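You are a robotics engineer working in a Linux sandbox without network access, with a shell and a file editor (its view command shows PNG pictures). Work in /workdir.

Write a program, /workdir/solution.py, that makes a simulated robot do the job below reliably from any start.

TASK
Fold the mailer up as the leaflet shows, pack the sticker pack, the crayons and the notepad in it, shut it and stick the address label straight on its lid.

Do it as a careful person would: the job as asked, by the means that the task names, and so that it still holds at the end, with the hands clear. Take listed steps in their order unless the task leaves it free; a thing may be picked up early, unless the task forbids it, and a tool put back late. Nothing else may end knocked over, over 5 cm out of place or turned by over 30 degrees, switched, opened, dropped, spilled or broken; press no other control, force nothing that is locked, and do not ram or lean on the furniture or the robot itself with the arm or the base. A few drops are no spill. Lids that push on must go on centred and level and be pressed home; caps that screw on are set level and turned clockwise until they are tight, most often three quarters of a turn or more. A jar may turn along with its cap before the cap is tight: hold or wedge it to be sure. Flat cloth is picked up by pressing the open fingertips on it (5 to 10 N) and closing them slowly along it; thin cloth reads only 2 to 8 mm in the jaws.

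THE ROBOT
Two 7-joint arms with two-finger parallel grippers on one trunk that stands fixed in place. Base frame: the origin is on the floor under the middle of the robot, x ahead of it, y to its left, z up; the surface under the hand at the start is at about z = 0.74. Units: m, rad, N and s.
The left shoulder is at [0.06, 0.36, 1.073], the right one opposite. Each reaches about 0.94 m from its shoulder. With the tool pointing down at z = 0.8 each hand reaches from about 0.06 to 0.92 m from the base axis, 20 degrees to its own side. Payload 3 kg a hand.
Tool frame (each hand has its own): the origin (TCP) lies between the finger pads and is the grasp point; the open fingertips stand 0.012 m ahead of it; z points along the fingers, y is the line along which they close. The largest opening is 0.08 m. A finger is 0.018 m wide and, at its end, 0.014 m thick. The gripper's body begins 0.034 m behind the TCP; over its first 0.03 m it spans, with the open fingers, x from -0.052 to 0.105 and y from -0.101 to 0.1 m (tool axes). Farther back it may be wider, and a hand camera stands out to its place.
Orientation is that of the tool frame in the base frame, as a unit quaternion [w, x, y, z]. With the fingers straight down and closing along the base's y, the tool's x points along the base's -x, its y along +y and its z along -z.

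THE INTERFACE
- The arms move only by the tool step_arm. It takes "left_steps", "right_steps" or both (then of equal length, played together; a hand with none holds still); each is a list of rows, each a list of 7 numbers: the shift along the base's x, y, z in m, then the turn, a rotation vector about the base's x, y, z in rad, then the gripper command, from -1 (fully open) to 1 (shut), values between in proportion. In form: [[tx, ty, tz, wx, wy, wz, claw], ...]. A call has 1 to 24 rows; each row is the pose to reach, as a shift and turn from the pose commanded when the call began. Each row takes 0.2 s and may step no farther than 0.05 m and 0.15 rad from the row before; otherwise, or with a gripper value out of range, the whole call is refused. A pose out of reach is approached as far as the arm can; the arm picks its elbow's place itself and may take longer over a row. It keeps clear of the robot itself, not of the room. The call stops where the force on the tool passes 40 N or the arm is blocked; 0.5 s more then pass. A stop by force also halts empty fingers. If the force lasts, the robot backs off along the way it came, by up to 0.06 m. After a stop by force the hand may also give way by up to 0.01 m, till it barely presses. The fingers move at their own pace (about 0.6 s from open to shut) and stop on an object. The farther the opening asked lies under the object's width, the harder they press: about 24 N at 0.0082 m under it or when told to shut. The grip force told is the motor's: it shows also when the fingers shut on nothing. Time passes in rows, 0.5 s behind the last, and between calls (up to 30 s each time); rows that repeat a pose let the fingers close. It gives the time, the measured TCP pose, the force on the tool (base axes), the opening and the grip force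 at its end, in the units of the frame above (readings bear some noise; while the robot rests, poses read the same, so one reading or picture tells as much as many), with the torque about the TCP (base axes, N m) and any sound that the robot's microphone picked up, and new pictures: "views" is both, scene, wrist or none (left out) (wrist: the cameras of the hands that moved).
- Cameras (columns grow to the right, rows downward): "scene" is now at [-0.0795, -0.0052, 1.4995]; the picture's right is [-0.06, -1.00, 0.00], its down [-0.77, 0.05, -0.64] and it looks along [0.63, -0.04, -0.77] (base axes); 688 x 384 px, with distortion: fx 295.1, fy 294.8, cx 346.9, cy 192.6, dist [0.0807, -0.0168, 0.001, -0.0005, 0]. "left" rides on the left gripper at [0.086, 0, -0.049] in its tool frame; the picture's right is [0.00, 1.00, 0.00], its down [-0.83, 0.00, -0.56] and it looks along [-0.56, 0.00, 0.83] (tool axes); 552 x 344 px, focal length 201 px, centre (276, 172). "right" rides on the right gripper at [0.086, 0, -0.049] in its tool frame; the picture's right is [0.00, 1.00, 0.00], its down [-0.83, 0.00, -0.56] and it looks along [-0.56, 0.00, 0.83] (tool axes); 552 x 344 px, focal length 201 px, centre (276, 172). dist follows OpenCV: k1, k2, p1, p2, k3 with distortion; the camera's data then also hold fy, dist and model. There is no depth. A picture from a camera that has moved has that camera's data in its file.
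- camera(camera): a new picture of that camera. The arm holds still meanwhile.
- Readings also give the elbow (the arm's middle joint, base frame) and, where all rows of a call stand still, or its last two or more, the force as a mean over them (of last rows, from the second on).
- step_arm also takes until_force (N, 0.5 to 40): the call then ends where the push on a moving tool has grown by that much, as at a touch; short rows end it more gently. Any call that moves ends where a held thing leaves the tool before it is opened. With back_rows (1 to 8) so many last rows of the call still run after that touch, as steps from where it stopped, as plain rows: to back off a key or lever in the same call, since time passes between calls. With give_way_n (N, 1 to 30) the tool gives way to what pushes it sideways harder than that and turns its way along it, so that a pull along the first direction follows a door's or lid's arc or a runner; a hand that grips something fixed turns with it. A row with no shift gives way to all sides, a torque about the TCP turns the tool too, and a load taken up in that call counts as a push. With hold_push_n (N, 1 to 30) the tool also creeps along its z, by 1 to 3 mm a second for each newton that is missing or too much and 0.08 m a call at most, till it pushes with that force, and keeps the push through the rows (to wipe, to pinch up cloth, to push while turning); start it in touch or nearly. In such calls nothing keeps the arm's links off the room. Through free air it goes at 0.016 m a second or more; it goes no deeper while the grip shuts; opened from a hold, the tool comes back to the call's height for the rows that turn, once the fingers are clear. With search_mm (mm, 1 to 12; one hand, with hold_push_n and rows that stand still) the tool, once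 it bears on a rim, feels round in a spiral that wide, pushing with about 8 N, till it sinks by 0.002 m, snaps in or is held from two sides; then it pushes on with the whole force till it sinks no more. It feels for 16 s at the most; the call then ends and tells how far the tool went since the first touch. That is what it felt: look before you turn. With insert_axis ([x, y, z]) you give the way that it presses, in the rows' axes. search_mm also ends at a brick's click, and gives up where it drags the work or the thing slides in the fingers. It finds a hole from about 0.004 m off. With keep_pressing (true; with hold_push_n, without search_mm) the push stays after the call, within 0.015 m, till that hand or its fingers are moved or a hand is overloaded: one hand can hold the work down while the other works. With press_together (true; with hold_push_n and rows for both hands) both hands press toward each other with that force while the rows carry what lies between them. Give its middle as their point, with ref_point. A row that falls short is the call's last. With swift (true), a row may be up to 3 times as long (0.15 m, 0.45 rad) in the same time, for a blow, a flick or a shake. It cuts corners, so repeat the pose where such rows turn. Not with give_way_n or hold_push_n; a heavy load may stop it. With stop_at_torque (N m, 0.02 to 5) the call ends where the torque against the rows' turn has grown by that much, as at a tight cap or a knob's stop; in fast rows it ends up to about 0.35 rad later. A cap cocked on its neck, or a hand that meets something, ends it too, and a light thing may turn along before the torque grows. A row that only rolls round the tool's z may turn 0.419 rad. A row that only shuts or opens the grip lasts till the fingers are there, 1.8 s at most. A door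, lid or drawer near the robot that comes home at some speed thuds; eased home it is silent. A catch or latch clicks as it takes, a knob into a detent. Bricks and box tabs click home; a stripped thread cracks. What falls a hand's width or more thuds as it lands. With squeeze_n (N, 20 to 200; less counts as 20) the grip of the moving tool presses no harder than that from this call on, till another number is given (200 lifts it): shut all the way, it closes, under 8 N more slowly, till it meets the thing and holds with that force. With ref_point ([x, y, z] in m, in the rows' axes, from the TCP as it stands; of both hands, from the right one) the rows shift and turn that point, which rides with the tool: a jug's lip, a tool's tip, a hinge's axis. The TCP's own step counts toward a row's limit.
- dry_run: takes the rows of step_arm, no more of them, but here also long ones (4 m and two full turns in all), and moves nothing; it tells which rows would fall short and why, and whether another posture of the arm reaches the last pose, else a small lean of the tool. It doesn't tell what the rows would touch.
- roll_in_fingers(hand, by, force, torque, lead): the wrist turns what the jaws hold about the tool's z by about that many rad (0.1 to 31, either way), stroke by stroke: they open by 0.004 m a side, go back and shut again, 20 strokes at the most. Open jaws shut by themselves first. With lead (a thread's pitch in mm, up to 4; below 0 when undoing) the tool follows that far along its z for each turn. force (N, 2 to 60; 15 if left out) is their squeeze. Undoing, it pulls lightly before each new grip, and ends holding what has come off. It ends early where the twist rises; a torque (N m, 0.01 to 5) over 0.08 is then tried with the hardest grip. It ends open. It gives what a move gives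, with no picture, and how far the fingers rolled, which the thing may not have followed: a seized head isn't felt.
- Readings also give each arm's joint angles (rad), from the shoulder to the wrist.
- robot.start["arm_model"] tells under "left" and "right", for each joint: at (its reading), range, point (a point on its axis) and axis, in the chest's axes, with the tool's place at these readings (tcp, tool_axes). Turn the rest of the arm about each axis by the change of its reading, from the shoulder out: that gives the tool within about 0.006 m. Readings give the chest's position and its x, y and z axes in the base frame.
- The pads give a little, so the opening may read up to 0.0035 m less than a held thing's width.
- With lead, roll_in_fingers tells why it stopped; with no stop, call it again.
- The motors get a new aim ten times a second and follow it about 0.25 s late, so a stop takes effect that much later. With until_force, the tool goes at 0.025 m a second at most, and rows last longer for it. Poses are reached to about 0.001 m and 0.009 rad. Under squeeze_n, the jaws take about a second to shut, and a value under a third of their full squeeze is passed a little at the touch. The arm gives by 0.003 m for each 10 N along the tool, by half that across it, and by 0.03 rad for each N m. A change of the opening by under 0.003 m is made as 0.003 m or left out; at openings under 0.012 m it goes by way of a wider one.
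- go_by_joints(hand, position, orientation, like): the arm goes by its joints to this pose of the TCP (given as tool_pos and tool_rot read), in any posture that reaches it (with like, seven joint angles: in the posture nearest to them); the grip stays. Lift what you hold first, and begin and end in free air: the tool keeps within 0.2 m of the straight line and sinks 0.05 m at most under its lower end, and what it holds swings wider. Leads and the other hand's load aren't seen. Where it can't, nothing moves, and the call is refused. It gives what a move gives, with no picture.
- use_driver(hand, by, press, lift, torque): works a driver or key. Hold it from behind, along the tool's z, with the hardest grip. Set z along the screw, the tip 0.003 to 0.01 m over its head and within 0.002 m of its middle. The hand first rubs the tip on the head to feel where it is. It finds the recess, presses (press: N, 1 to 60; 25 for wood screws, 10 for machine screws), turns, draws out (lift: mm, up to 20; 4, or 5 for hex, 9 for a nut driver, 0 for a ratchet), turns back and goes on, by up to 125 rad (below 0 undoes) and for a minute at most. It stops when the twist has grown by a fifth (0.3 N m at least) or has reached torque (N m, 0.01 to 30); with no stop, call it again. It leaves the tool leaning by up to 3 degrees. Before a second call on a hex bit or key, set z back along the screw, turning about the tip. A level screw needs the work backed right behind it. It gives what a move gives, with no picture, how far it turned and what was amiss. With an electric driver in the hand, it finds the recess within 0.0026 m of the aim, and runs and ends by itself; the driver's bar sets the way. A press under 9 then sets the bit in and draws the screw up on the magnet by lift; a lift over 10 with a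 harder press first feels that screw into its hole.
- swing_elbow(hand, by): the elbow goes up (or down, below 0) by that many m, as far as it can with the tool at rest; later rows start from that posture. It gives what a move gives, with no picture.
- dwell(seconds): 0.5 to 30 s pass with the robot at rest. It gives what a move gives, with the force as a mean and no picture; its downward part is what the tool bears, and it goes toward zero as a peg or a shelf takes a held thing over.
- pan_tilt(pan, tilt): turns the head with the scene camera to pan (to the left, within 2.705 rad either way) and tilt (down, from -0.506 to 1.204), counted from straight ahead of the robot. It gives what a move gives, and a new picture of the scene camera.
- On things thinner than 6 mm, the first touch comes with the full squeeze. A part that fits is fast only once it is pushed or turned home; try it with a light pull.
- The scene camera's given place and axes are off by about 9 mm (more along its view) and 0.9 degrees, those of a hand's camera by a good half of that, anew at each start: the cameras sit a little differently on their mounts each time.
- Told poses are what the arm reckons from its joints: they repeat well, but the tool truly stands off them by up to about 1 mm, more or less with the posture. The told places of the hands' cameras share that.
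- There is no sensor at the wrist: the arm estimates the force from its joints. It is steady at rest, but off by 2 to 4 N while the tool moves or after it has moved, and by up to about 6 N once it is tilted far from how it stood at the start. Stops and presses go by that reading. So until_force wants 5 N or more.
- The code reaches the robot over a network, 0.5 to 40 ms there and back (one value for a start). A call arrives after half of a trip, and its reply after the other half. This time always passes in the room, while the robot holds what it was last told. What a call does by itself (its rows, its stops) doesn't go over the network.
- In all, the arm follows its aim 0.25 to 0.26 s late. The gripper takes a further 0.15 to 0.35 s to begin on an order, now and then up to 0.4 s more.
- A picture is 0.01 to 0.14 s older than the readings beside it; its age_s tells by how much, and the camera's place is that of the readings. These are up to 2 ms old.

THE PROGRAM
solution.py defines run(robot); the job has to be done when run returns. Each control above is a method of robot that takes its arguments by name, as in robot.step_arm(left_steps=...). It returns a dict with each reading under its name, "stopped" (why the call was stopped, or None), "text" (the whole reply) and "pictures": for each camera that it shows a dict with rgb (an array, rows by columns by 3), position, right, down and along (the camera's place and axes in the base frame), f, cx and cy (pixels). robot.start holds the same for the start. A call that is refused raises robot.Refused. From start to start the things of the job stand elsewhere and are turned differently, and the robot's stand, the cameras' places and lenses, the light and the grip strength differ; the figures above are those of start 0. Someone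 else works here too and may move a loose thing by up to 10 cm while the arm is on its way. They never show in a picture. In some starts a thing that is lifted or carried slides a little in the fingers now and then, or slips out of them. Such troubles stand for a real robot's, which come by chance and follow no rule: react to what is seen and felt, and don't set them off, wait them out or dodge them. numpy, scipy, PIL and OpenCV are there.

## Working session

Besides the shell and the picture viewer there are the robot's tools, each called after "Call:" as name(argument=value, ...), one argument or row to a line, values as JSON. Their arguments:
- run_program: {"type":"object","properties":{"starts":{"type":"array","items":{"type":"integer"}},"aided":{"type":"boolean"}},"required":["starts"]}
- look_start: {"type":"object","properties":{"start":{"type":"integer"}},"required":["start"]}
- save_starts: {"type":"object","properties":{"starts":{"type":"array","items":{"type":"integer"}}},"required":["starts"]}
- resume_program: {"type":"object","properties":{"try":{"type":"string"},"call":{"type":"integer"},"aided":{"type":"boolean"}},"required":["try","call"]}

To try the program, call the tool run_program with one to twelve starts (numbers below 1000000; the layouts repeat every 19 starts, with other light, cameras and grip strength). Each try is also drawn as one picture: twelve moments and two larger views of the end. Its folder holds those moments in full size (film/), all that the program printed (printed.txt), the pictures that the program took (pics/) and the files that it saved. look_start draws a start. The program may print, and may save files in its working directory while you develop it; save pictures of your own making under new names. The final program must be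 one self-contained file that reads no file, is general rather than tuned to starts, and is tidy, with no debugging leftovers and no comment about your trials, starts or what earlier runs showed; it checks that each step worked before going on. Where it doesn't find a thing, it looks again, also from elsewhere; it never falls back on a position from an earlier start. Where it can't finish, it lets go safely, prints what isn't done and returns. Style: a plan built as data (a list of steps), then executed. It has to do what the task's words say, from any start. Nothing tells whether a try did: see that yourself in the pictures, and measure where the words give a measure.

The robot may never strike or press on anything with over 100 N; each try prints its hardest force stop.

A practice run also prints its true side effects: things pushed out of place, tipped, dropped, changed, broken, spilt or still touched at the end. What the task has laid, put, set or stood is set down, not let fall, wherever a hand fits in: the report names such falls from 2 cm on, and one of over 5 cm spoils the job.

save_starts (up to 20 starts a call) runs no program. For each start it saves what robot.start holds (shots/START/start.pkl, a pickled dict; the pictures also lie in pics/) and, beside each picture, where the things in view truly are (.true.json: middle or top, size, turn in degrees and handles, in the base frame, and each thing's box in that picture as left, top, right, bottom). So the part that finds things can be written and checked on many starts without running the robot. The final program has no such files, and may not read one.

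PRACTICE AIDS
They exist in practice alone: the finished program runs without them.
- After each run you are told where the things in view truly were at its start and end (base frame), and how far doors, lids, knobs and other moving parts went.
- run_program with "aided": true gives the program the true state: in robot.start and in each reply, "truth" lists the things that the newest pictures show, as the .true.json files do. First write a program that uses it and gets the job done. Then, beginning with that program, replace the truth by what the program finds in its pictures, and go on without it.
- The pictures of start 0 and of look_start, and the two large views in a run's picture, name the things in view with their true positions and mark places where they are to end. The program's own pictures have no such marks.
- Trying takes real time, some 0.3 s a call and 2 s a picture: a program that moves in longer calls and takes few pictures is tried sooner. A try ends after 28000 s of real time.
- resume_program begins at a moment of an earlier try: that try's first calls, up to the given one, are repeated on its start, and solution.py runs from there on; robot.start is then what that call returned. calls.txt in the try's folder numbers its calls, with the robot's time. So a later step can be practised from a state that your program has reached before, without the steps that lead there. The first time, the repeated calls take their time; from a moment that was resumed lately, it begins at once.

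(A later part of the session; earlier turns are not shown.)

Call:
run_program(
  starts=[40,41,42,43,45,46,47,48,50,52,53,54],
  aided=true,
)

```text
start 40: the program ran to its end; ended at 702 s after 528 calls; force stops 0; side effects: mail label is still touched; picture: runs/070_start40/film.png
truly, at the start (base frame, m): mailer middle [0.464, 0.003, 0.741], turned -77.0 degrees; sticker pack middle [0.5, 0.374, 0.752], turned 149.0 degrees; mailer inside top [0.467, 0.004, 0.743], turned -77.0 degrees; crayons middle [0.459, 0.306, 0.753], turned 151.0 degrees; notepad middle [0.541, 0.443, 0.752], turned 147.0 degrees; address label middle [0.512, -0.332, 0.815], turned -104.0 degrees; mailer right wall top middle [0.5, -0.152, 0.741], turned to 0.0 degrees (shut 90.0, open 0.0); mailer right outer wall middle [0.492, -0.121, 0.741], turned to -0.0 degrees (shut 90.0, open 0.0); mailer right inner wall middle [0.507, -0.183, 0.741], turned to 0.0 degrees (shut 90.0, open 0.0); mailer right back ear middle [0.575, -0.095, 0.741], turned to 0.0 degrees (shut 90.0, open 0.0); mailer right front ear middle [0.406, -0.134, 0.741], turned to -0.0 degrees (shut 90.0, open 0.0); mailer right lid wing middle [0.659, -0.062, 0.741], turned to 0.0 degrees (shut 90.0, open 0.0); mailer back wall middle [0.549, 0.023, 0.741], turned to -0.0 degrees (shut 90.0, open 0.0); label feeder middle [0.552, -0.342, 0.777], turned -104.0 degrees; mailer front wall middle [0.378, -0.016, 0.741], turned to 0.0 degrees (shut 90.0, open 0.0); order tray middle [0.499, 0.373, 0.745], turned 149.0 degrees
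truly, at the end (base frame, m): address label middle [0.608, -0.355, 0.953], turned 0.0 degrees; label feeder middle [0.553, -0.342, 0.777], turned -104.0 degrees; order tray middle [0.504, 0.379, 0.745], turned 152.0 degrees; mailer left wall top middle [0.46, 0.092, 0.8], turned to 84.9 degrees (shut 90.0, open 0.0); mailer left outer wall middle [0.46, 0.095, 0.771], turned to 89.5 degrees (shut 90.0, open 0.0); mailer left inner wall middle [0.46, 0.088, 0.772], turned to 94.3 degrees (shut 90.0, open 0.0); mailer right wall top middle [0.463, -0.099, 0.8], turned to 88.0 degrees (shut 90.0, open 0.0); mailer right outer wall middle [0.463, -0.102, 0.771], turned to 89.5 degrees (shut 90.0, open 0.0); mailer right lid wing middle [0.463, -0.091, 0.776], turned to 89.0 degrees (shut 90.0, open 0.0); mailer right inner wall middle [0.463, -0.095, 0.771], turned to 91.3 degrees (shut 90.0, open 0.0); mailer lid middle [0.462, -0.003, 0.797], turned to 91.5 degrees (shut 90.0, open 0.0); mailer front wall middle [0.402, -0.004, 0.77], turned to 89.5 degrees (shut 90.0, open 0.0); mailer back wall middle [0.52, -0.002, 0.771], turned to 90.8 degrees (shut 90.0, open 0.0)
truly, parts that move: mailer right wall top turns from 90 (shut) to 0 (open) degrees: 0 at the start, -0.4 to 99.2 on the way, 88 at the end; mailer right outer wall turns from 90 (shut) to 0 (open) degrees: -0 at the start, -0.2 to 90.4 on the way, 89.5 at the end; mailer right inner wall turns from 90 (shut) to 0 (open) degrees: 0 at the start, 0 to 110.8 on the way, 91.3 at the end; mailer right back ear turns from 90 (shut) to 0 (open) degrees: 0 at the start, -12.1 to 157.2 on the way, 89.5 at the end; mailer right front ear turns from 90 (shut) to 0 (open) degrees: -0 at the start, -0 to 150.4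 on the way, 89.5 at the end; mailer right lid wing turns from 90 (shut) to 0 (open) degrees: 0 at the start, -10.4 to 168.3 on the way, 89 at the end; mailer back wall turns from 90 (shut) to 0 (open) degrees: -0 at the start, -2 to 141.8 on the way, 90.8 at the end; mailer front wall turns from 90 (shut) to 0 (open) degrees: 0 at the start, -4.8 to 134 on the way, 89.5 at the end
stick the label on the lid: the label is not between the fingers
stick the label on the lid: the label is nowhere to be seen
stick the label on the lid: the label is nowhere to be seen

start 41: the program ran to its end; ended at 825 s after 619 calls; force stops 1, the hardest at 40 N; side effects: none; picture: runs/070_start41/film.png
truly, at the start (base frame, m): mailer middle [0.488, -0.034, 0.741], turned 25.0 degrees; sticker pack middle [0.719, 0.373, 0.752], turned 128.0 degrees; mailer inside top [0.486, -0.03, 0.743], turned 25.0 degrees; crayons middle [0.656, 0.324, 0.753], turned 129.0 degrees; notepad middle [0.783, 0.422, 0.752], turned 126.0 degrees; address label middle [0.603, -0.288, 0.815], turned -103.0 degrees; label feeder middle [0.644, -0.297, 0.777], turned -103.0 degrees; mailer right front ear middle [0.634, -0.062, 0.741], turned to -0.0 degrees (shut 90.0, open 0.0); mailer front wall middle [0.525, -0.113, 0.741], turned to 0.0 degrees (shut 90.0, open 0.0); mailer right lid wing middle [0.512, 0.171, 0.741], turned to 0.0 degrees (shut 90.0, open 0.0); order tray middle [0.718, 0.372, 0.745], turned 128.0 degrees; mailer leaflet middle [0.92, -0.082, 0.873], turned -83.0 degrees; mailer tuck flap middle [0.38, 0.199, 0.741], turned to -0.0 degrees (shut 90.0, open 0.0); mailer right outer wall middle [0.604, 0.02, 0.741], turned to -0.0 degrees (shut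 90.0, open 0.0); mailer left front ear middle [0.415, -0.164, 0.741], turned to -0.0 degrees (shut 90.0, open 0.0); mailer right wall top middle [0.633, 0.033, 0.741], turned to 0.0 degrees (shut 90.0, open 0.0)
truly, at the end (base frame, m): address label middle [0.465, -0.006, 0.799], turned -89.0 degrees; mailer right wall top middle [0.469, -0.084, 0.8], turned to 88.5 degrees (shut 90.0, open 0.0); mailer left wall top middle [0.465, 0.107, 0.8], turned to 86.1 degrees (shut 90.0, open 0.0); label feeder middle [0.645, -0.297, 0.777], turned -103.0 degrees; mailer right outer wall middle [0.469, -0.087, 0.771], turned to 89.5 degrees (shut 90.0, open 0.0); mailer left outer wall middle [0.465, 0.11, 0.771], turned to 89.5 degrees (shut 90.0, open 0.0); mailer right inner wall middle [0.469, -0.08, 0.771], turned to 90.8 degrees (shut 90.0, open 0.0); mailer left inner wall middle [0.465, 0.103, 0.771], turned to 93.2 degrees (shut 90.0, open 0.0); mailer lid middle [0.468, 0.011, 0.797], turned to 91.5 degrees (shut 90.0, open 0.0); order tray middle [0.718, 0.372, 0.745], turned 128.0 degrees; mailer front wall middle [0.408, 0.01, 0.77], turned to 89.4 degrees (shut 90.0, open 0.0)
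truly, parts that move: mailer right front ear turns from 90 (shut) to 0 (open) degrees: -0 at the start, -0 to 149.5 on the way, 89.5 at the end; mailer front wall turns from 90 (shut) to 0 (open) degrees: 0 at the start, -4.5 to 133.6 on the way, 89.4 at the end; mailer right lid wing turns from 90 (shut) to 0 (open) degrees: 0 at the start, -9.8 to 169 on the way, 89.1 at the end; mailer tuck flap turns from 90 (shut) to 0 (open) degrees: -0 at the start, -0.8 to 116.2 on the way, 88 at the end; mailer right outer wall turns from 90 (shut) to 0 (open) degrees: -0 at the start, -0.3 to 90.4 on the way, 89.5 at the end; mailer left front ear turns from 90 (shut) to 0 (open) degrees: -0 at the start, -0.1 to 151 on the way, 89.5 at the end; mailer right wall top turns from 90 (shut) to 0 (open) degrees: 0 at the start, -0.4 to 99 on the way, 88.5 at the end; mailer lid turns from 90 (shut) to 0 (open) degrees: -0 at the start, -7 to 91.5 on the way, 91.5 at the end

start 42: the program ran to its end; ended at 770 s after 566 calls; force stops 0; side effects: none; picture: runs/070_start42/film.png
truly, at the start (base frame, m): mailer middle [0.489, -0.088, 0.741], turned -140.0 degrees; sticker pack middle [0.639, 0.292, 0.752], turned -155.0 degrees; mailer inside top [0.491, -0.091, 0.743], turned -140.0 degrees; crayons middle [0.672, 0.22, 0.753], turned -153.0 degrees; notepad middle [0.604, 0.365, 0.752], turned -157.0 degrees; address label middle [0.511, -0.447, 0.815], turned -80.0 degrees; mailer back wall middle [0.545, -0.156, 0.741], turned to -0.0 degrees (shut 90.0, open 0.0); mailer right lid wing middle [0.518, -0.292, 0.741], turned to 0.0 degrees (shut 90.0, open 0.0); mailer right back ear middle [0.451, -0.232, 0.741], turned to 0.0 degrees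 (shut 90.0, open 0.0); mailer lid middle [0.6, -0.222, 0.741], turned to -0.0 degrees (shut 90.0, open 0.0); mailer right outer wall middle [0.391, -0.17, 0.741], turned to -0.0 degrees (shut 90.0, open 0.0); mailer tuck flap middle [0.653, -0.286, 0.741], turned to -0.0 degrees (shut 90.0, open 0.0); mailer right wall top middle [0.366, -0.19, 0.741], turned to 0.0 degrees (shut 90.0, open 0.0); mailer left lid wing middle [0.684, -0.154, 0.741], turned to 0.0 degrees (shut 90.0, open 0.0); label feeder middle [0.552, -0.44, 0.777], turned -80.0 degrees; mailer right inner wall middle [0.341, -0.211, 0.741], turned to 0.0 degrees (shut 90.0, open 0.0)
truly, at the end (base frame, m): address label middle [0.464, -0.073, 0.799], turned -95.0 degrees; label feeder middle [0.553, -0.44, 0.777], turned -80.0 degrees; mailer right wall top middle [0.461, -0.147, 0.8], turned to 89.0 degrees (shut 90.0, open 0.0); mailer left wall top middle [0.478, 0.043, 0.8], turned to 88.8 degrees (shut 90.0, open 0.0); mailer right outer wall middle [0.461, -0.15, 0.771], turned to 89.5 degrees (shut 90.0, open 0.0); mailer left outer wall middle [0.478, 0.046, 0.771], turned to 89.5 degrees (shut 90.0, open 0.0); mailer right inner wall middle [0.461, -0.143, 0.771], turned to 90.3 degrees (shut 90.0, open 0.0); order tray middle [0.639, 0.291, 0.745], turned -155.0 degrees; mailer left inner wall middle [0.478, 0.039, 0.771], turned to 90.5 degrees (shut 90.0, open 0.0); mailer lid middle [0.47, -0.052, 0.797], turned to 91.5 degrees (shut 90.0, open 0.0); mailer front wall middle [0.41, -0.047, 0.77], turned to 89.3 degrees (shut 90.0, open 0.0)
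truly, parts that move: mailer back wall turns from 90 (shut) to 0 (open) degrees: -0 at the start, -1.1 to 141.3 on the way, 90.8 at the end; mailer right lid wing turns from 90 (shut) to 0 (open) degrees: 0 at the start, -9.2 to 169.9 on the way, 89.7 at the end; mailer right back ear turns from 90 (shut) to 0 (open) degrees: 0 at the start, -1 to 156.9 on the way, 89.5 at the end; mailer lid turns from 90 (shut) to 0 (open) degrees: -0 at the start, -7.6 to 91.5 on the way, 91.5 at the end; mailer right outer wall turns from 90 (shut) to 0 (open) degrees: -0 at the start, -0 to 90.4 on the way, 89.5 at the end; mailer tuck flap turns from 90 (shut) to 0 (open) degrees: -0 at the start, -0.7 to 116.8 on the way, 88 at the end; mailer right wall top turns from 90 (shut) to 0 (open) degrees: 0 at the start, 0 to 99.2 on the way, 89 at the end; mailer left lid wing turns from 90 (shut) to 0 (open) degrees: 0 at the start, 0 to 165.7 on the way, 88.9 at the end

start 43: the program ran to its end; ended at 810 s after 599 calls; force stops 0; side effects: none; picture: runs/070_start43/film.png
truly, at the start (base frame, m): mailer middle [0.436, -0.17, 0.741], turned -72.0 degrees; sticker pack middle [0.489, 0.199, 0.752], turned -135.0 degrees; mailer inside top [0.44, -0.168, 0.743], turned -72.0 degrees; crayons middle [0.544, 0.143, 0.753], turned -134.0 degrees; notepad middle [0.432, 0.257, 0.752], turned -137.0 degrees; address label middle [0.475, -0.448, 0.815], turned -114.0 degrees; label feeder middle [0.513, -0.465, 0.777], turned -114.0 degrees; mailer right back ear middle [0.557, -0.257, 0.741], turned to 0.0 degrees (shut 90.0, open 0.0); mailer right inner wall middle [0.497, -0.351, 0.741], turned to 0.0 degrees (shut 90.0, open 0.0); mailer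 right wall top middle [0.487, -0.321, 0.741], turned to 0.0 degrees (shut 90.0, open 0.0); mailer right lid wing middle [0.637, -0.217, 0.741], turned to 0.0 degrees (shut 90.0, open 0.0); mailer right outer wall middle [0.476, -0.291, 0.741], turned to -0.0 degrees (shut 90.0, open 0.0); mailer leaflet middle [0.82, -0.192, 0.873], turned -107.0 degrees; order tray middle [0.489, 0.199, 0.745], turned -135.0 degrees; mailer right front ear middle [0.392, -0.312, 0.741], turned to -0.0 degrees (shut 90.0, open 0.0); mailer back wall middle [0.52, -0.142, 0.741], turned to -0.0 degrees (shut 90.0, open 0.0)
truly, at the end (base frame, m): address label middle [0.466, -0.064, 0.799], turned -88.0 degrees; label feeder middle [0.513, -0.465, 0.777], turned -114.0 degrees; order tray middle [0.489, 0.199, 0.745], turned -135.0 degrees; mailer right wall top middle [0.469, -0.144, 0.8], turned to 88.3 degrees (shut 90.0, open 0.0); mailer left wall top middle [0.463, 0.046, 0.8], turned to 84.2 degrees (shut 90.0, open 0.0); mailer right outer wall middle [0.469, -0.148, 0.771], turned to 89.5 degrees (shut 90.0, open 0.0); mailer left outer wall middle [0.463, 0.049, 0.771], turned to 89.5 degrees (shut 90.0, open 0.0); mailer right inner wall middle [0.469, -0.14, 0.771], turned to 91.0 degrees (shut 90.0, open 0.0); mailer left inner wall middle [0.463, 0.042, 0.772], turned to 95.0 degrees (shut 90.0, open 0.0); mailer lid middle [0.467, -0.049, 0.797], turned to 91.5 degrees (shut 90.0, open 0.0); mailer front wall middle [0.407, -0.051, 0.77], turned to 89.4 degrees (shut 90.0, open 0.0)
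truly, parts that move: mailer right back ear turns from 90 (shut) to 0 (open) degrees: 0 at the start, -1.1 to 158.9 on the way, 89.5 at the end; mailer right inner wall turns from 90 (shut) to 0 (open) degrees: 0 at the start, -0.1 to 109.7 on the way, 91 at the end; mailer right wall top turns from 90 (shut) to 0 (open) degrees: 0 at the start, 0 to 99.1 on the way, 88.3 at the end; mailer right lid wing turns from 90 (shut) to 0 (open) degrees: 0 at the start, -9.8 to 169.6 on the way, 89.3 at the end; mailer right outer wall turns from 90 (shut) to 0 (open) degrees: -0 at the start, -0.1 to 90.4 on the way, 89.5 at the end; mailer right front ear turns from 90 (shut) to 0 (open) degrees: -0 at the start, -1.2 to 149.5 on the way, 89.5 at the end; mailer back wall turns from 90 (shut) to 0 (open) degrees: -0 at the start, -1.3 to 141.3 on the way, 90.8 at the end; mailer front wall turns from 90 (shut) to 0 (open) degrees: 0 at the start, -4.3 to 134.8 on the way, 89.4 at the end

start 45: the program ran to its end; ended at 768 s after 575 calls; force stops 0; side effects: none; picture: runs/070_start45/film.png
truly, at the start (base frame, m): mailer middle [0.511, -0.109, 0.741], turned -101.0 degrees; sticker pack middle [0.569, 0.203, 0.752], turned 77.0 degrees; mailer inside top [0.515, -0.11, 0.743], turned -101.0 degrees; crayons middle [0.491, 0.22, 0.753], turned 79.0 degrees; notepad middle [0.648, 0.185, 0.752], turned 76.0 degrees; address label middle [0.579, -0.403, 0.815], turned -101.0 degrees; mailer right wall top middle [0.481, -0.266, 0.741], turned to 0.0 degrees (shut 90.0, open 0.0); mailer right outer wall middle [0.487, -0.234, 0.741], turned to -0.0 degrees (shut 90.0, open 0.0); mailer right inner wall middle [0.475, -0.297, 0.741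], turned to 0.0 degrees (shut 90.0, open 0.0); mailer right front ear middle [0.403, -0.211, 0.741], turned to -0.0 degrees (shut 90.0, open 0.0); order tray middle [0.568, 0.203, 0.745], turned 77.0 degrees; mailer right back ear middle [0.573, -0.244, 0.741], turned to 0.0 degrees (shut 90.0, open 0.0); mailer front wall middle [0.425, -0.092, 0.741], turned to 0.0 degrees (shut 90.0, open 0.0); mailer back wall middle [0.598, -0.126, 0.741], turned to -0.0 degrees (shut 90.0, open 0.0); label feeder middle [0.619, -0.41, 0.777], turned -101.0 degrees; mailer right lid wing middle [0.663, -0.249, 0.741], turned to 0.0 degrees (shut 90.0, open 0.0)
truly, at the end (base frame, m): address label middle [0.473, -0.103, 0.799], turned -95.0 degrees; order tray middle [0.568, 0.203, 0.745], turned 77.0 degrees; label feeder middle [0.62, -0.411, 0.777], turned -101.0 degrees; mailer right wall top middle [0.466, -0.183, 0.8], turned to 88.4 degrees (shut 90.0, open 0.0); mailer right outer wall middle [0.466, -0.187, 0.771], turned to 89.5 degrees (shut 90.0, open 0.0); mailer right inner wall middle [0.466, -0.18, 0.771], turned to 90.9 degrees (shut 90.0, open 0.0); mailer left wall top middle [0.481, 0.006, 0.8], turned to 86.7 degrees (shut 90.0, open 0.0); mailer left outer wall middle [0.482, 0.01, 0.771], turned to 89.5 degrees (shut 90.0, open 0.0); mailer left inner wall middle [0.481, 0.003, 0.771], turned to 92.5 degrees (shut 90.0, open 0.0); mailer lid middle [0.474, -0.089, 0.797], turned to 91.5 degrees (shut 90.0, open 0.0); mailer front wall middle [0.415, -0.084, 0.77], turned to 89.4 degrees (shut 90.0, open 0.0); mailer tuck flap middle [0.418, -0.084, 0.769], turned to 88.0 degrees (shut 90.0, open 0.0)
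truly, parts that move: mailer right wall top turns from 90 (shut) to 0 (open) degrees: 0 at the start, -0.4 to 99.1 on the way, 88.4 at the end; mailer right outer wall turns from 90 (shut) to 0 (open) degrees: -0 at the start, -0.2 to 90.4 on the way, 89.5 at the end; mailer right inner wall turns from 90 (shut) to 0 (open) degrees: 0 at the start, -0.1 to 109.6 on the way, 90.9 at the end; mailer right front ear turns from 90 (shut) to 0 (open) degrees: -0 at the start, -1.6 to 150 on the way, 89.5 at the end; mailer right back ear turns from 90 (shut) to 0 (open) degrees: 0 at the start, -12.4 to 157.6 on the way, 89.5 at the end; mailer front wall turns from 90 (shut) to 0 (open) degrees: 0 at the start, -4.1 to 135 on the way, 89.4 at the end; mailer back wall turns from 90 (shut) to 0 (open) degrees: -0 at the start, -1.2 to 141.9 on the way, 90.8 at the end; mailer right lid wing turns from 90 (shut) to 0 (open) degrees: 0 at the start, -8.5 to 169.4 on the way, 89.2 at the end

start 46: the program ran to its end; ended at 713 s after 544 calls; force stops 0; side effects: mail label is still touched; picture: runs/070_start46/film.png
truly, at the start (base frame, m): mailer middle [0.491, -0.141, 0.741], turned -57.0 degrees; sticker pack middle [0.554, 0.26, 0.752], turned 98.0 degrees; mailer inside top [0.494, -0.139, 0.743], turned -57.0 degrees; crayons middle [0.475, 0.249, 0.753], turned 99.0 degrees; notepad middle [0.634, 0.271, 0.752], turned 96.0 degrees; address label middle [0.567, -0.448, 0.815], turned -118.0 degrees; mailer right back ear middle [0.63, -0.195, 0.741], turned to 0.0 degrees (shut 90.0, open 0.0); mailer right lid wing middle [0.697, -0.135, 0.741], turned to 0.0 degrees (shut 90.0, open 0.0); mailer right wall top middle [0.579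, -0.275, 0.741], turned to 0.0 degrees (shut 90.0, open 0.0); mailer right inner wall middle [0.596, -0.301, 0.741], turned to 0.0 degrees (shut 90.0, open 0.0); mailer right outer wall middle [0.561, -0.248, 0.741], turned to -0.0 degrees (shut 90.0, open 0.0); order tray middle [0.553, 0.26, 0.745], turned 98.0 degrees; mailer leaflet middle [0.898, -0.278, 0.873], turned -105.0 degrees; mailer left lid wing middle [0.578, 0.046, 0.741], turned to 0.0 degrees (shut 90.0, open 0.0); mailer back wall middle [0.564, -0.093, 0.741], turned to -0.0 degrees (shut 90.0, open 0.0); mailer lid middle [0.636, -0.045, 0.741], turned to -0.0 degrees (shut 90.0, open 0.0)
truly, at the end (base frame, m): address label middle [0.61, -0.386, 0.952], turned -24.0 degrees; label feeder middle [0.604, -0.467, 0.777], turned -118.0 degrees; order tray middle [0.553, 0.26, 0.745], turned 98.0 degrees; mailer left wall top middle [0.468, 0.049, 0.8], turned to 85.3 degrees (shut 90.0, open 0.0); mailer left outer wall middle [0.468, 0.053, 0.771], turned to 89.5 degrees (shut 90.0, open 0.0); mailer left inner wall middle [0.468, 0.045, 0.772], turned to 93.9 degrees (shut 90.0, open 0.0); mailer right wall top middle [0.47, -0.141, 0.8], turned to 88.4 degrees (shut 90.0, open 0.0); mailer right outer wall middle [0.47, -0.145, 0.771], turned to 89.5 degrees (shut 90.0, open 0.0); mailer right lid wing middle [0.47, -0.133, 0.776], turned to 88.9 degrees (shut 90.0, open 0.0); mailer right inner wall middle [0.47, -0.137, 0.771], turned to 90.9 degrees (shut 90.0, open 0.0); mailer leaflet middle [0.898, -0.278, 0.873], turned -105.0 degrees; mailer lid middle [0.469, -0.046, 0.797], turned to 91.3 degrees (shut 90.0, open 0.0); mailer front wall middle [0.409, -0.047, 0.77], turned to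 89.4 degrees (shut 90.0, open 0.0); mailer back wall middle [0.527, -0.045, 0.771], turned to 91.0 degrees (shut 90.0, open 0.0)
truly, parts that move: mailer right back ear turns from 90 (shut) to 0 (open) degrees: 0 at the start, -1.1 to 158.9 on the way, 89.5 at the end; mailer right lid wing turns from 90 (shut) to 0 (open) degrees: 0 at the start, -8.7 to 168.2 on the way, 88.9 at the end; mailer right wall top turns from 90 (shut) to 0 (open) degrees: 0 at the start, 0 to 99.3 on the way, 88.4 at the end; mailer right inner wall turns from 90 (shut) to 0 (open) degrees: 0 at the start, -0.1 to 108.8 on the way, 90.9 at the end; mailer right outer wall turns from 90 (shut) to 0 (open) degrees: -0 at the start, -0 to 90.4 on the way, 89.5 at the end; mailer left lid wing turns from 90 (shut) to 0 (open) degrees: 0 at the start, -0.6 to 169 on the way, 89 at the end; mailer back wall turns from 90 (shut) to 0 (open) degrees: -0 at the start, -1 to 141.2 on the way, 91 at the end; mailer lid turns from 90 (shut) to 0 (open) degrees: -0 at the start, -8.2 to 91.3 on the way, 91.3 at the end
stick the label on the lid: the label is not between the fingers
stick the label on the lid: the label is nowhere to be seen
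stick the label on the lid: the label is nowhere to be seen

start 47: the program ran to its end; ended at 696 s after 518 calls; force stops 0; side effects: mail label is still touched; picture: runs/070_start47/film.png
truly, at the start (base frame, m): mailer middle [0.446, -0.116, 0.741], turned -67.0 degrees; sticker pack middle [0.495, 0.363, 0.752], turned -124.0 degrees; mailer inside top [0.45, -0.114, 0.743], turned -67.0 degrees; crayons middle [0.56, 0.319, 0.753], turned -122.0 degrees; notepad middle [0.427, 0.407, 0.752], turned -125.0 degrees; address label middle [0.554, -0.387, 0.815], turned -74.0 degrees; mailer leaflet middle [0.858, -0.146, 0.873], turned -103.0 degrees; mailer right lid wing middle [0.65, -0.148, 0.741], turned to 0.0 degrees (shut 90.0, open 0.0); mailer right back ear middle [0.573, -0.194, 0.741], turned to 0.0 degrees (shut 90.0, open 0.0); mailer lid middle [0.607, -0.049, 0.741], turned to -0.0 degrees (shut 90.0, open 0.0); mailer tuck flap middle [0.684, -0.017, 0.741], turned to -0.0 degrees (shut 90.0, open 0.0); order tray middle [0.495, 0.362, 0.745], turned -124.0 degrees; mailer back wall middle [0.528, -0.082, 0.741], turned to -0.0 degrees (shut 90.0, open 0.0); label feeder middle [0.593, -0.376, 0.777], turned -74.0 degrees; mailer right outer wall middle [0.495, -0.234, 0.741], turned to -0.0 degrees (shut 90.0, open 0.0); mailer right wall top middle [0.508, -0.264, 0.741], turned to 0.0 degrees (shut 90.0, open 0.0)
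truly, at the end (base frame, m): address label middle [0.496, -0.473, 0.895], turned -137.0 degrees; label feeder middle [0.595, -0.375, 0.777], turned -74.0 degrees; order tray middle [0.495, 0.362, 0.745], turned -124.0 degrees; mailer left wall top middle [0.462, 0.086, 0.8], turned to 88.6 degrees (shut 90.0, open 0.0); mailer left outer wall middle [0.462, 0.089, 0.771], turned to 89.5 degrees (shut 90.0, open 0.0); mailer left inner wall middle [0.462, 0.082, 0.771], turned to 90.7 degrees (shut 90.0, open 0.0); mailer lid middle [0.465, -0.01, 0.797], turned to 91.5 degrees (shut 90.0, open 0.0); mailer right wall top middle [0.467, -0.105, 0.8], turned to 87.8 degrees (shut 90.0, open 0.0); mailer front wall middle [0.406, -0.011, 0.77], turned to 89.6 degrees (shut 90.0, open 0.0); mailer right outer wall middle [0.468, -0.108, 0.771], turned to 89.5 degrees (shut 90.0, open 0.0); mailer right inner wall middle [0.467, -0.101, 0.771], turned to 91.5 degrees (shut 90.0, open 0.0)
truly, parts that move: mailer right lid wing turns from 90 (shut) to 0 (open) degrees: 0 at the start, -10.5 to 167.8 on the way, 88.9 at the end; mailer right back ear turns from 90 (shut) to 0 (open) degrees: 0 at the start, -12.1 to 158.1 on the way, 89.5 at the end; mailer lid turns from 90 (shut) to 0 (open) degrees: -0 at the start, -7.6 to 91.5 on the way, 91.5 at the end; mailer tuck flap turns from 90 (shut) to 0 (open) degrees: -0 at the start, -0.6 to 116.3 on the way, 88 at the end; mailer back wall turns from 90 (shut) to 0 (open) degrees: -0 at the start, -0.8 to 141.7 on the way, 90.8 at the end; mailer right outer wall turns from 90 (shut) to 0 (open) degrees: -0 at the start, -0.1 to 90.2 on the way, 89.5 at the end; mailer right wall top turns from 90 (shut) to 0 (open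) degrees: 0 at the start, -0.5 to 99 on the way, 87.8 at the end; mailer right front ear turns from 90 (shut) to 0 (open) degrees: -0 at the start, -0 to 150.9 on the way, 89.5 at the end
stick the label on the lid: the label is not between the fingers
stick the label on the lid: the label is nowhere to be seen
stick the label on the lid: the label is not between the fingers

start 48: the program ran to its end; ended at 775 s after 562 calls; force stops 1, the hardest at 40 N; side effects: none; picture: runs/070_start48/film.png
truly, at the start (base frame, m): mailer middle [0.515, -0.077, 0.741], turned -82.0 degrees; sticker pack middle [0.507, 0.29, 0.752], turned -164.0 degrees; mailer inside top [0.519, -0.076, 0.743], turned -82.0 degrees; crayons middle [0.528, 0.214, 0.753], turned -163.0 degrees; notepad middle [0.484, 0.368, 0.752], turned -166.0 degrees; address label middle [0.578, -0.478, 0.815], turned -67.0 degrees; mailer right wall top middle [0.538, -0.235, 0.741], turned to 0.0 degrees (shut 90.0, open 0.0); mailer right inner wall middle [0.542, -0.267, 0.741], turned to 0.0 degrees (shut 90.0, open 0.0); mailer right outer wall middle [0.533, -0.203, 0.741], turned to -0.0 degrees (shut 90.0, open 0.0); mailer right front ear middle [0.446, -0.209, 0.741], turned to -0.0 degrees (shut 90.0, open 0.0); mailer right back ear middle [0.618, -0.184, 0.741], turned to 0.0 degrees (shut 90.0, open 0.0); order tray middle [0.507, 0.289, 0.745], turned -164.0 degrees; mailer left inner wall middle [0.487, 0.113, 0.741], turned to 0.0 degrees (shut 90.0, open 0.0); mailer left wall top middle [0.492, 0.081, 0.741], turned to 0.0 degrees (shut 90.0, open 0.0); mailer front wall middle [0.428, -0.089, 0.741], turned to 0.0 degrees (shut 90.0, open 0.0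); label feeder middle [0.616, -0.462, 0.777], turned -67.0 degrees
truly, at the end (base frame, m): address label middle [0.466, -0.098, 0.799], turned -84.0 degrees; order tray middle [0.507, 0.289, 0.745], turned -164.0 degrees; label feeder middle [0.617, -0.462, 0.777], turned -67.0 degrees; mailer right wall top middle [0.475, -0.179, 0.8], turned to 88.3 degrees (shut 90.0, open 0.0); mailer right outer wall middle [0.475, -0.183, 0.771], turned to 89.5 degrees (shut 90.0, open 0.0); mailer right inner wall middle [0.475, -0.176, 0.771], turned to 91.0 degrees (shut 90.0, open 0.0); mailer left wall top middle [0.458, 0.01, 0.8], turned to 86.5 degrees (shut 90.0, open 0.0); mailer left outer wall middle [0.458, 0.014, 0.771], turned to 89.5 degrees (shut 90.0, open 0.0); mailer left inner wall middle [0.459, 0.006, 0.771], turned to 92.8 degrees (shut 90.0, open 0.0); mailer left lid wing middle [0.46, 0.003, 0.776], turned to 89.0 degrees (shut 90.0, open 0.0); mailer lid middle [0.467, -0.085, 0.797], turned to 91.5 degrees (shut 90.0, open 0.0); mailer front wall middle [0.408, -0.09, 0.77], turned to 89.3 degrees (shut 90.0, open 0.0)
truly, parts that move: mailer right wall top turns from 90 (shut) to 0 (open) degrees: 0 at the start, 0 to 99 on the way, 88.3 at the end; mailer right inner wall turns from 90 (shut) to 0 (open) degrees: 0 at the start, -0.1 to 107.1 on the way, 91 at the end; mailer right outer wall turns from 90 (shut) to 0 (open) degrees: -0 at the start, -0 to 90.4 on the way, 89.5 at the end; mailer right front ear turns from 90 (shut) to 0 (open) degrees: -0 at the start, -0.6 to 149.2 on the way, 89.5 at the end; mailer right back ear turns from 90 (shut) to 0 (open) degrees: 0 at the start, -1.2 to 158.8 on the way, 89.5 at the end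; mailer left inner wall turns from 90 (shut) to 0 (open) degrees: 0 at the start, 0 to 109.8 on the way, 92.8 at the end; mailer left wall top turns from 90 (shut) to 0 (open) degrees: 0 at the start, -0.3 to 92.4 on the way, 86.5 at the end; mailer front wall turns from 90 (shut) to 0 (open) degrees: 0 at the start, -5.2 to 134.4 on the way, 89.3 at the end
shut the lid: a move was stopped: stopped in row 2 (right hand): the force on the tool passed its limit at 40 N (the readings are from after the stop); the commanded pose is now the measured one

start 50: the program ran to its end; ended at 710 s after 542 calls; force stops 1, the hardest at 40 N; side effects: none; picture: runs/070_start50/film.png
truly, at the start (base frame, m): mailer middle [0.469, -0.167, 0.741], turned -54.0 degrees; sticker pack middle [0.52, 0.249, 0.752], turned 95.0 degrees; mailer inside top [0.472, -0.165, 0.743], turned -54.0 degrees; crayons middle [0.441, 0.242, 0.753], turned 97.0 degrees; notepad middle [0.6, 0.257, 0.752], turned 94.0 degrees; address label middle [0.611, -0.443, 0.815], turned -87.0 degrees; order tray middle [0.519, 0.249, 0.745], turned 95.0 degrees; mailer left lid wing middle [0.546, 0.024, 0.741], turned to 0.0 degrees (shut 90.0, open 0.0); mailer tuck flap middle [0.676, -0.015, 0.741], turned to -0.0 degrees (shut 90.0, open 0.0); mailer left back ear middle [0.467, -0.018, 0.741], turned to 0.0 degrees (shut 90.0, open 0.0); mailer lid middle [0.609, -0.064, 0.741], turned to -0.0 degrees (shut 90.0, open 0.0); mailer front wall middle [0.398, -0.219, 0.741], turned to 0.0 degrees (shut 90.0, open 0.0); mailer back wall middle [0.54, -0.115, 0.741], turned to -0.0 degrees (shut 90.0, open 0.0); mailer right outer wall middle [0.545, -0.27, 0.741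], turned to -0.0 degrees (shut 90.0, open 0.0); mailer right front ear middle [0.471, -0.316, 0.741], turned to -0.0 degrees (shut 90.0, open 0.0); mailer right back ear middle [0.611, -0.213, 0.741], turned to 0.0 degrees (shut 90.0, open 0.0)
truly, at the end (base frame, m): address label middle [0.511, -0.402, 0.741], turned 37.0 degrees; order tray middle [0.519, 0.249, 0.745], turned 95.0 degrees; label feeder middle [0.654, -0.441, 0.777], turned -87.0 degrees; mailer left wall top middle [0.469, 0.055, 0.8], turned to 86.8 degrees (shut 90.0, open 0.0); mailer left outer wall middle [0.469, 0.058, 0.771], turned to 89.5 degrees (shut 90.0, open 0.0); mailer left inner wall middle [0.469, 0.051, 0.771], turned to 92.5 degrees (shut 90.0, open 0.0); mailer right wall top middle [0.471, -0.136, 0.8], turned to 88.7 degrees (shut 90.0, open 0.0); mailer right outer wall middle [0.471, -0.139, 0.771], turned to 89.5 degrees (shut 90.0, open 0.0); mailer right lid wing middle [0.471, -0.128, 0.776], turned to 88.9 degrees (shut 90.0, open 0.0); mailer right inner wall middle [0.471, -0.132, 0.771], turned to 90.6 degrees (shut 90.0, open 0.0); mailer lid middle [0.47, -0.04, 0.797], turned to 91.3 degrees (shut 90.0, open 0.0); mailer front wall middle [0.41, -0.041, 0.77], turned to 89.4 degrees (shut 90.0, open 0.0); mailer back wall middle [0.528, -0.04, 0.771], turned to 91.0 degrees (shut 90.0, open 0.0); mailer leaflet middle [0.931, -0.155, 0.873], turned -87.0 degrees
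truly, parts that move: mailer left lid wing turns from 90 (shut) to 0 (open) degrees: 0 at the start, -2.1 to 168.2 on the way, 89 at the end; mailer tuck flap turns from 90 (shut) to 0 (open) degrees: -0 at the start, -0.1 to 117.5 on the way, 88.2 at the end; mailer left back ear turns from 90 (shut) to 0 (open) degrees: 0 at the start, -12.9 to 155.7 on the way, 89.5 at the end; mailer lid turns from 90 (shut) to 0 (open) degrees: -0 at the start, -7.6 to 91.4 on the way, 91.3 at the end; mailer front wall turns from 90 (shut) to 0 (open) degrees: 0 at the start, -4.5 to 134.3 on the way, 89.4 at the end; mailer back wall turns from 90 (shut) to 0 (open) degrees: -0 at the start, -1.7 to 142.1 on the way, 91 at the end; mailer right outer wall turns from 90 (shut) to 0 (open) degrees: -0 at the start, -0 to 90.4 on the way, 89.5 at the end; mailer right front ear turns from 90 (shut) to 0 (open) degrees: -0 at the start, -0.4 to 149.5 on the way, 89.5 at the end
stick the label on the lid: the label is not between the fingers
stick the label on the lid: the label is nowhere to be seen
stick the label on the lid: the label is nowhere to be seen

start 52: the program ran to its end; ended at 699 s after 509 calls; force stops 2, the hardest at 44 N; side effects: none; picture: runs/070_start52/film.png
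truly, at the start (base frame, m): mailer middle [0.426, -0.086, 0.741], turned -104.0 degrees; sticker pack middle [0.486, 0.302, 0.752], turned 119.0 degrees; mailer inside top [0.43, -0.087, 0.743], turned -104.0 degrees; crayons middle [0.417, 0.265, 0.753], turned 120.0 degrees; notepad middle [0.557, 0.341, 0.752], turned 117.0 degrees; address label middle [0.556, -0.342, 0.815], turned -84.0 degrees; order tray middle [0.485, 0.302, 0.745], turned 119.0 degrees; mailer back wall middle [0.512, -0.107, 0.741], turned to -0.0 degrees (shut 90.0, open 0.0); mailer lid middle [0.595, -0.128, 0.741], turned to -0.0 degrees (shut 90.0, open 0.0); mailer right back ear middle [0.481, -0.224, 0.741], turned to 0.0 degrees (shut 90.0, open 0.0); mailer right lid wing middle [0.571, -0.233, 0.741], turned to 0.0 degrees (shut 90.0, open 0.0); mailer right outer wall middle [0.395, -0.21, 0.741], turned to -0.0 degrees (shut 90.0, open 0.0); mailer left back ear middle [0.539, 0.011, 0.741], turned to 0.0 degrees (shut 90.0, open 0.0); mailer left inner wall middle [0.472, 0.1, 0.741], turned to 0.0 degrees (shut 90.0, open 0.0); mailer left lid wing middle [0.622, -0.023, 0.741], turned to 0.0 degrees (shut 90.0, open 0.0); mailer right wall top middle [0.388, -0.241, 0.741], turned to 0.0 degrees (shut 90.0, open 0.0)
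truly, at the end (base frame, m): mailer middle [0.52, -0.02, 0.741], turned -87.0 degrees; mailer inside top [0.524, -0.02, 0.743], turned -87.0 degrees; crayons middle [0.514, 0.023, 0.752], turned -177.0 degrees; notepad middle [0.521, -0.063, 0.768], turned -176.0 degrees; address label middle [0.556, -0.342, 0.815], turned -84.0 degrees; order tray middle [0.532, 0.315, 0.745], turned 131.0 degrees; label feeder middle [0.597, -0.338, 0.777], turned -84.0 degrees; mailer left lid wing middle [0.513, 0.067, 0.817], turned to 88.5 degrees (shut 90.0, open 0.0); mailer left wall top middle [0.515, 0.075, 0.8], turned to 88.6 degrees (shut 90.0, open 0.0); mailer right lid wing middle [0.522, -0.108, 0.817], turned to 88.6 degrees (shut 90.0, open 0.0); mailer right wall top middle [0.525, -0.115, 0.8], turned to 89.0 degrees (shut 90.0, open 0.0); mailer left outer wall middle [0.514, 0.078, 0.771], turned to 89.5 degrees (shut 90.0, open 0.0); mailer left inner wall middle [0.515, 0.071, 0.771], turned to 90.6 degrees (shut 90.0, open 0.0); mailer right outer wall middle [0.525, -0.118, 0.771], turned to 89.5 degrees (shut 90.0, open 0.0); mailer right inner wall middle [0.525, -0.111, 0.771], turned to 90.3 degrees (shut 90.0, open 0.0); mailer tuck flap middle [0.46, -0.023, 0.867], turned to 37.2 degrees (shut 90.0, open 0.0)
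truly, parts that move: mailer back wall turns from 90 (shut) to 0 (open) degrees: -0 at the start, -1.7 to 141.6 on the way, 91.3 at the end; mailer lid turns from 90 (shut) to 0 (open) degrees: -0 at the start, -9.3 to 87.1 on the way, 52.3 at the end; mailer right back ear turns from 90 (shut) to 0 (open) degrees: 0 at the start, -11.7 to 158.2 on the way, 89.5 at the end; mailer right lid wing turns from 90 (shut) to 0 (open) degrees: 0 at the start, -13.6 to 168.4 on the way, 88.6 at the end; mailer right outer wall turns from 90 (shut) to 0 (open) degrees: -0 at the start, -0.1 to 90.3 on the way, 89.5 at the end; mailer left back ear turns from 90 (shut) to 0 (open) degrees: 0 at the start, -1.1 to 157.5 on the way, 89.5 at the end; mailer left inner wall turns from 90 (shut) to 0 (open) degrees: 0 at the start, 0 to 109.7 on the way, 90.6 at the end; mailer left lid wing turns from 90 (shut) to 0 (open) degrees: 0 at the start, 0 to 167.8 on the way, 88.5 at the end
shut the lid: a move was stopped: stopped in row 7 (left hand): the force on the tool passed its limit at 44 N (the readings are from after the stop); the commanded pose is now the measured one
shut the lid: the tuck flap stands at only 45 degrees
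shut the lid: the tuck flap stands at only 38 degrees

start 53: the program ran to its end; ended at 767 s after 583 calls; force stops 1, the hardest at 40 N; side effects: none; picture: runs/070_start53/film.png
truly, at the start (base frame, m): mailer middle [0.444, -0.212, 0.741], turned -99.0 degrees; sticker pack middle [0.481, 0.242, 0.752], turned -113.0 degrees; mailer inside top [0.448, -0.213, 0.743], turned -99.0 degrees; crayons middle [0.554, 0.212, 0.753], turned -111.0 degrees; notepad middle [0.406, 0.274, 0.752], turned -115.0 degrees; address label middle [0.517, -0.452, 0.815], turned -117.0 degrees; mailer back wall middle [0.531, -0.226, 0.741], turned to -0.0 degrees (shut 90.0, open 0.0); order tray middle [0.482, 0.242, 0.745], turned -113.0 degrees; mailer right outer wall middle [0.424, -0.338, 0.741], turned to -0.0 degrees (shut 90.0, open 0.0); mailer right back ear middle [0.511, -0.345, 0.741], turned to 0.0 degrees (shut 90.0, open 0.0); mailer right wall top middle [0.419, -0.37, 0.741], turned to 0.0 degrees (shut 90.0, open 0.0); mailer front wall middle [0.358, -0.198, 0.741], turned to 0.0 degrees (shut 90.0, open 0.0); mailer right front ear middle [0.34, -0.318, 0.741], turned to -0.0 degrees (shut 90.0, open 0.0); mailer right inner wall middle [0.414, -0.401, 0.741], turned to 0.0 degrees (shut 90.0, open 0.0); mailer lid middle [0.617, -0.24, 0.741], turned to -0.0 degrees (shut 90.0, open 0.0); mailer right lid wing middle [0.601, -0.347, 0.741], turned to 0.0 degrees (shut 90.0, open 0.0)
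truly, at the end (base frame, m): address label middle [0.609, -0.37, 0.95], turned -35.0 degrees; order tray middle [0.483, 0.241, 0.745], turned -113.0 degrees; label feeder middle [0.554, -0.471, 0.777], turned -117.0 degrees; mailer left wall top middle [0.42, 0.073, 0.8], turned to 87.0 degrees (shut 90.0, open 0.0); mailer left outer wall middle [0.419, 0.077, 0.771], turned to 89.5 degrees (shut 90.0, open 0.0); mailer left lid wing middle [0.422, 0.065, 0.776], turned to 89.6 degrees (shut 90.0, open 0.0); mailer right wall top middle [0.454, -0.114, 0.8], turned to 88.7 degrees (shut 90.0, open 0.0); mailer right outer wall middle [0.455, -0.117, 0.771], turned to 89.5 degrees (shut 90.0, open 0.0); mailer right lid wing middle [0.453, -0.106, 0.776], turned to 88.9 degrees (shut 90.0, open 0.0); mailer right inner wall middle [0.454, -0.11, 0.771], turned to 90.6 degrees (shut 90.0, open 0.0); mailer lid middle [0.438, -0.02, 0.797], turned to 91.3 degrees (shut 90.0, open 0.0); mailer leaflet middle [0.817, -0.068, 0.873], turned -76.0 degrees; mailer back wall middle [0.495, -0.01, 0.771], turned to 91.0 degrees (shut 90.0, open 0.0); mailer front wall middle [0.379, -0.031, 0.77], turned to 89.3 degrees (shut 90.0, open 0.0)
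truly, parts that move: mailer back wall turns from 90 (shut) to 0 (open) degrees: -0 at the start, -2 to 141.6 on the way, 91 at the end; mailer right outer wall turns from 90 (shut) to 0 (open) degrees: -0 at the start, -0 to 90.4 on the way, 89.5 at the end; mailer right back ear turns from 90 (shut) to 0 (open) degrees: 0 at the start, -1 to 159.8 on the way, 89.5 at the end; mailer right wall top turns from 90 (shut) to 0 (open) degrees: 0 at the start, 0 to 98.9 on the way, 88.7 at the end; mailer front wall turns from 90 (shut) to 0 (open) degrees: 0 at the start, -5 to 135.2 on the way, 89.3 at the end; mailer right front ear turns from 90 (shut) to 0 (open) degrees: -0 at the start, -1.8 to 148.3 on the way, 89.5 at the end; mailer right inner wall turns from 90 (shut) to 0 (open) degrees: 0 at the start, -0.1 to 109.2 on the way, 90.6 at the end; mailer lid turns from 90 (shut) to 0 (open) degrees: -0 at the start, -8.7 to 91.3 on the way, 91.3 at the end
stick the label on the lid: the label is not between the fingers
stick the label on the lid: the label is nowhere to be seen
stick the label on the lid: the label is nowhere to be seen

start 54: the program ran to its end; ended at 806 s after 585 calls; force stops 0; side effects: none; picture: runs/070_start54/film.png
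truly, at the start (base frame, m): mailer middle [0.455, -0.201, 0.741], turned -91.0 degrees; sticker pack middle [0.441, 0.264, 0.752], turned -33.0 degrees; mailer inside top [0.459, -0.202, 0.743], turned -91.0 degrees; crayons middle [0.484, 0.33, 0.753], turned -31.0 degrees; notepad middle [0.397, 0.196, 0.752], turned -35.0 degrees; address label middle [0.54, -0.442, 0.815], turned -118.0 degrees; mailer right back ear middle [0.539, -0.325, 0.741], turned to 0.0 degrees (shut 90.0, open 0.0); mailer right outer wall middle [0.452, -0.329, 0.741], turned to -0.0 degrees (shut 90.0, open 0.0); mailer right wall top middle [0.451, -0.361, 0.741], turned to 0.0 degrees (shut 90.0, open 0.0); mailer right inner wall middle [0.45, -0.393, 0.741], turned to 0.0 degrees (shut 90.0, open 0.0); label feeder middle [0.577, -0.462, 0.777], turned -118.0 degrees; mailer back wall middle [0.543, -0.204, 0.741], turned to -0.0 degrees (shut 90.0, open 0.0); mailer right front ear middle [0.366, -0.32, 0.741], turned to -0.0 degrees (shut 90.0, open 0.0); mailer right lid wing middle [0.628, -0.314, 0.741], turned to 0.0 degrees (shut 90.0, open 0.0); mailer front wall middle [0.368, -0.199, 0.741], turned to 0.0 degrees (shut 90.0, open 0.0); mailer lid middle [0.63, -0.206, 0.741], turned to -0.0 degrees (shut 90.0, open 0.0)
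truly, at the end (base frame, m): address label middle [0.465, -0.114, 0.799], turned -90.0 degrees; order tray middle [0.456, 0.278, 0.745], turned -27.0 degrees; label feeder middle [0.578, -0.462, 0.777], turned -118.0 degrees; mailer right wall top middle [0.472, -0.196, 0.8], turned to 87.4 degrees (shut 90.0, open 0.0); mailer right outer wall middle [0.472, -0.199, 0.771], turned to 89.5 degrees (shut 90.0, open 0.0); mailer right inner wall middle [0.472, -0.192, 0.771], turned to 91.9 degrees (shut 90.0, open 0.0); mailer left wall top middle [0.472, -0.005, 0.8], turned to 88.4 degrees (shut 90.0, open 0.0); mailer left outer wall middle [0.472, -0.002, 0.771], turned to 89.5 degrees (shut 90.0, open 0.0); mailer left inner wall middle [0.472, -0.009, 0.771], turned to 90.9 degrees (shut 90.0, open 0.0); mailer lid middle [0.473, -0.101, 0.797], turned to 91.5 degrees (shut 90.0, open 0.0); mailer front wall middle [0.413, -0.1, 0.77], turned to 89.4 degrees (shut 90.0, open 0.0)
truly, parts that move: mailer right back ear turns from 90 (shut) to 0 (open) degrees: 0 at the start, -13.4 to 160.4 on the way, 89.5 at the end; mailer right outer wall turns from 90 (shut) to 0 (open) degrees: -0 at the start, -0 to 90.4 on the way, 89.5 at the end; mailer right wall top turns from 90 (shut) to 0 (open) degrees: 0 at the start, -0.5 to 99.2 on the way, 87.4 at the end; mailer right inner wall turns from 90 (shut) to 0 (open) degrees: 0 at the start, 0 to 109.5 on the way, 91.9 at the end; mailer back wall turns from 90 (shut) to 0 (open) degrees: -0 at the start, -1.5 to 142.4 on the way, 90.8 at the end; mailer right front ear turns from 90 (shut) to 0 (open) degrees: -0 at the start, -1.6 to 147.1 on the way, 89.5 at the end; mailer right lid wing turns from 90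 (shut) to 0 (open) degrees: 0 at the start, -1.5 to 169.9 on the way, 89.7 at the end; mailer front wall turns from 90 (shut) to 0 (open) degrees: 0 at the start, -4.3 to 135.1 on the way, 89.4 at the end
```

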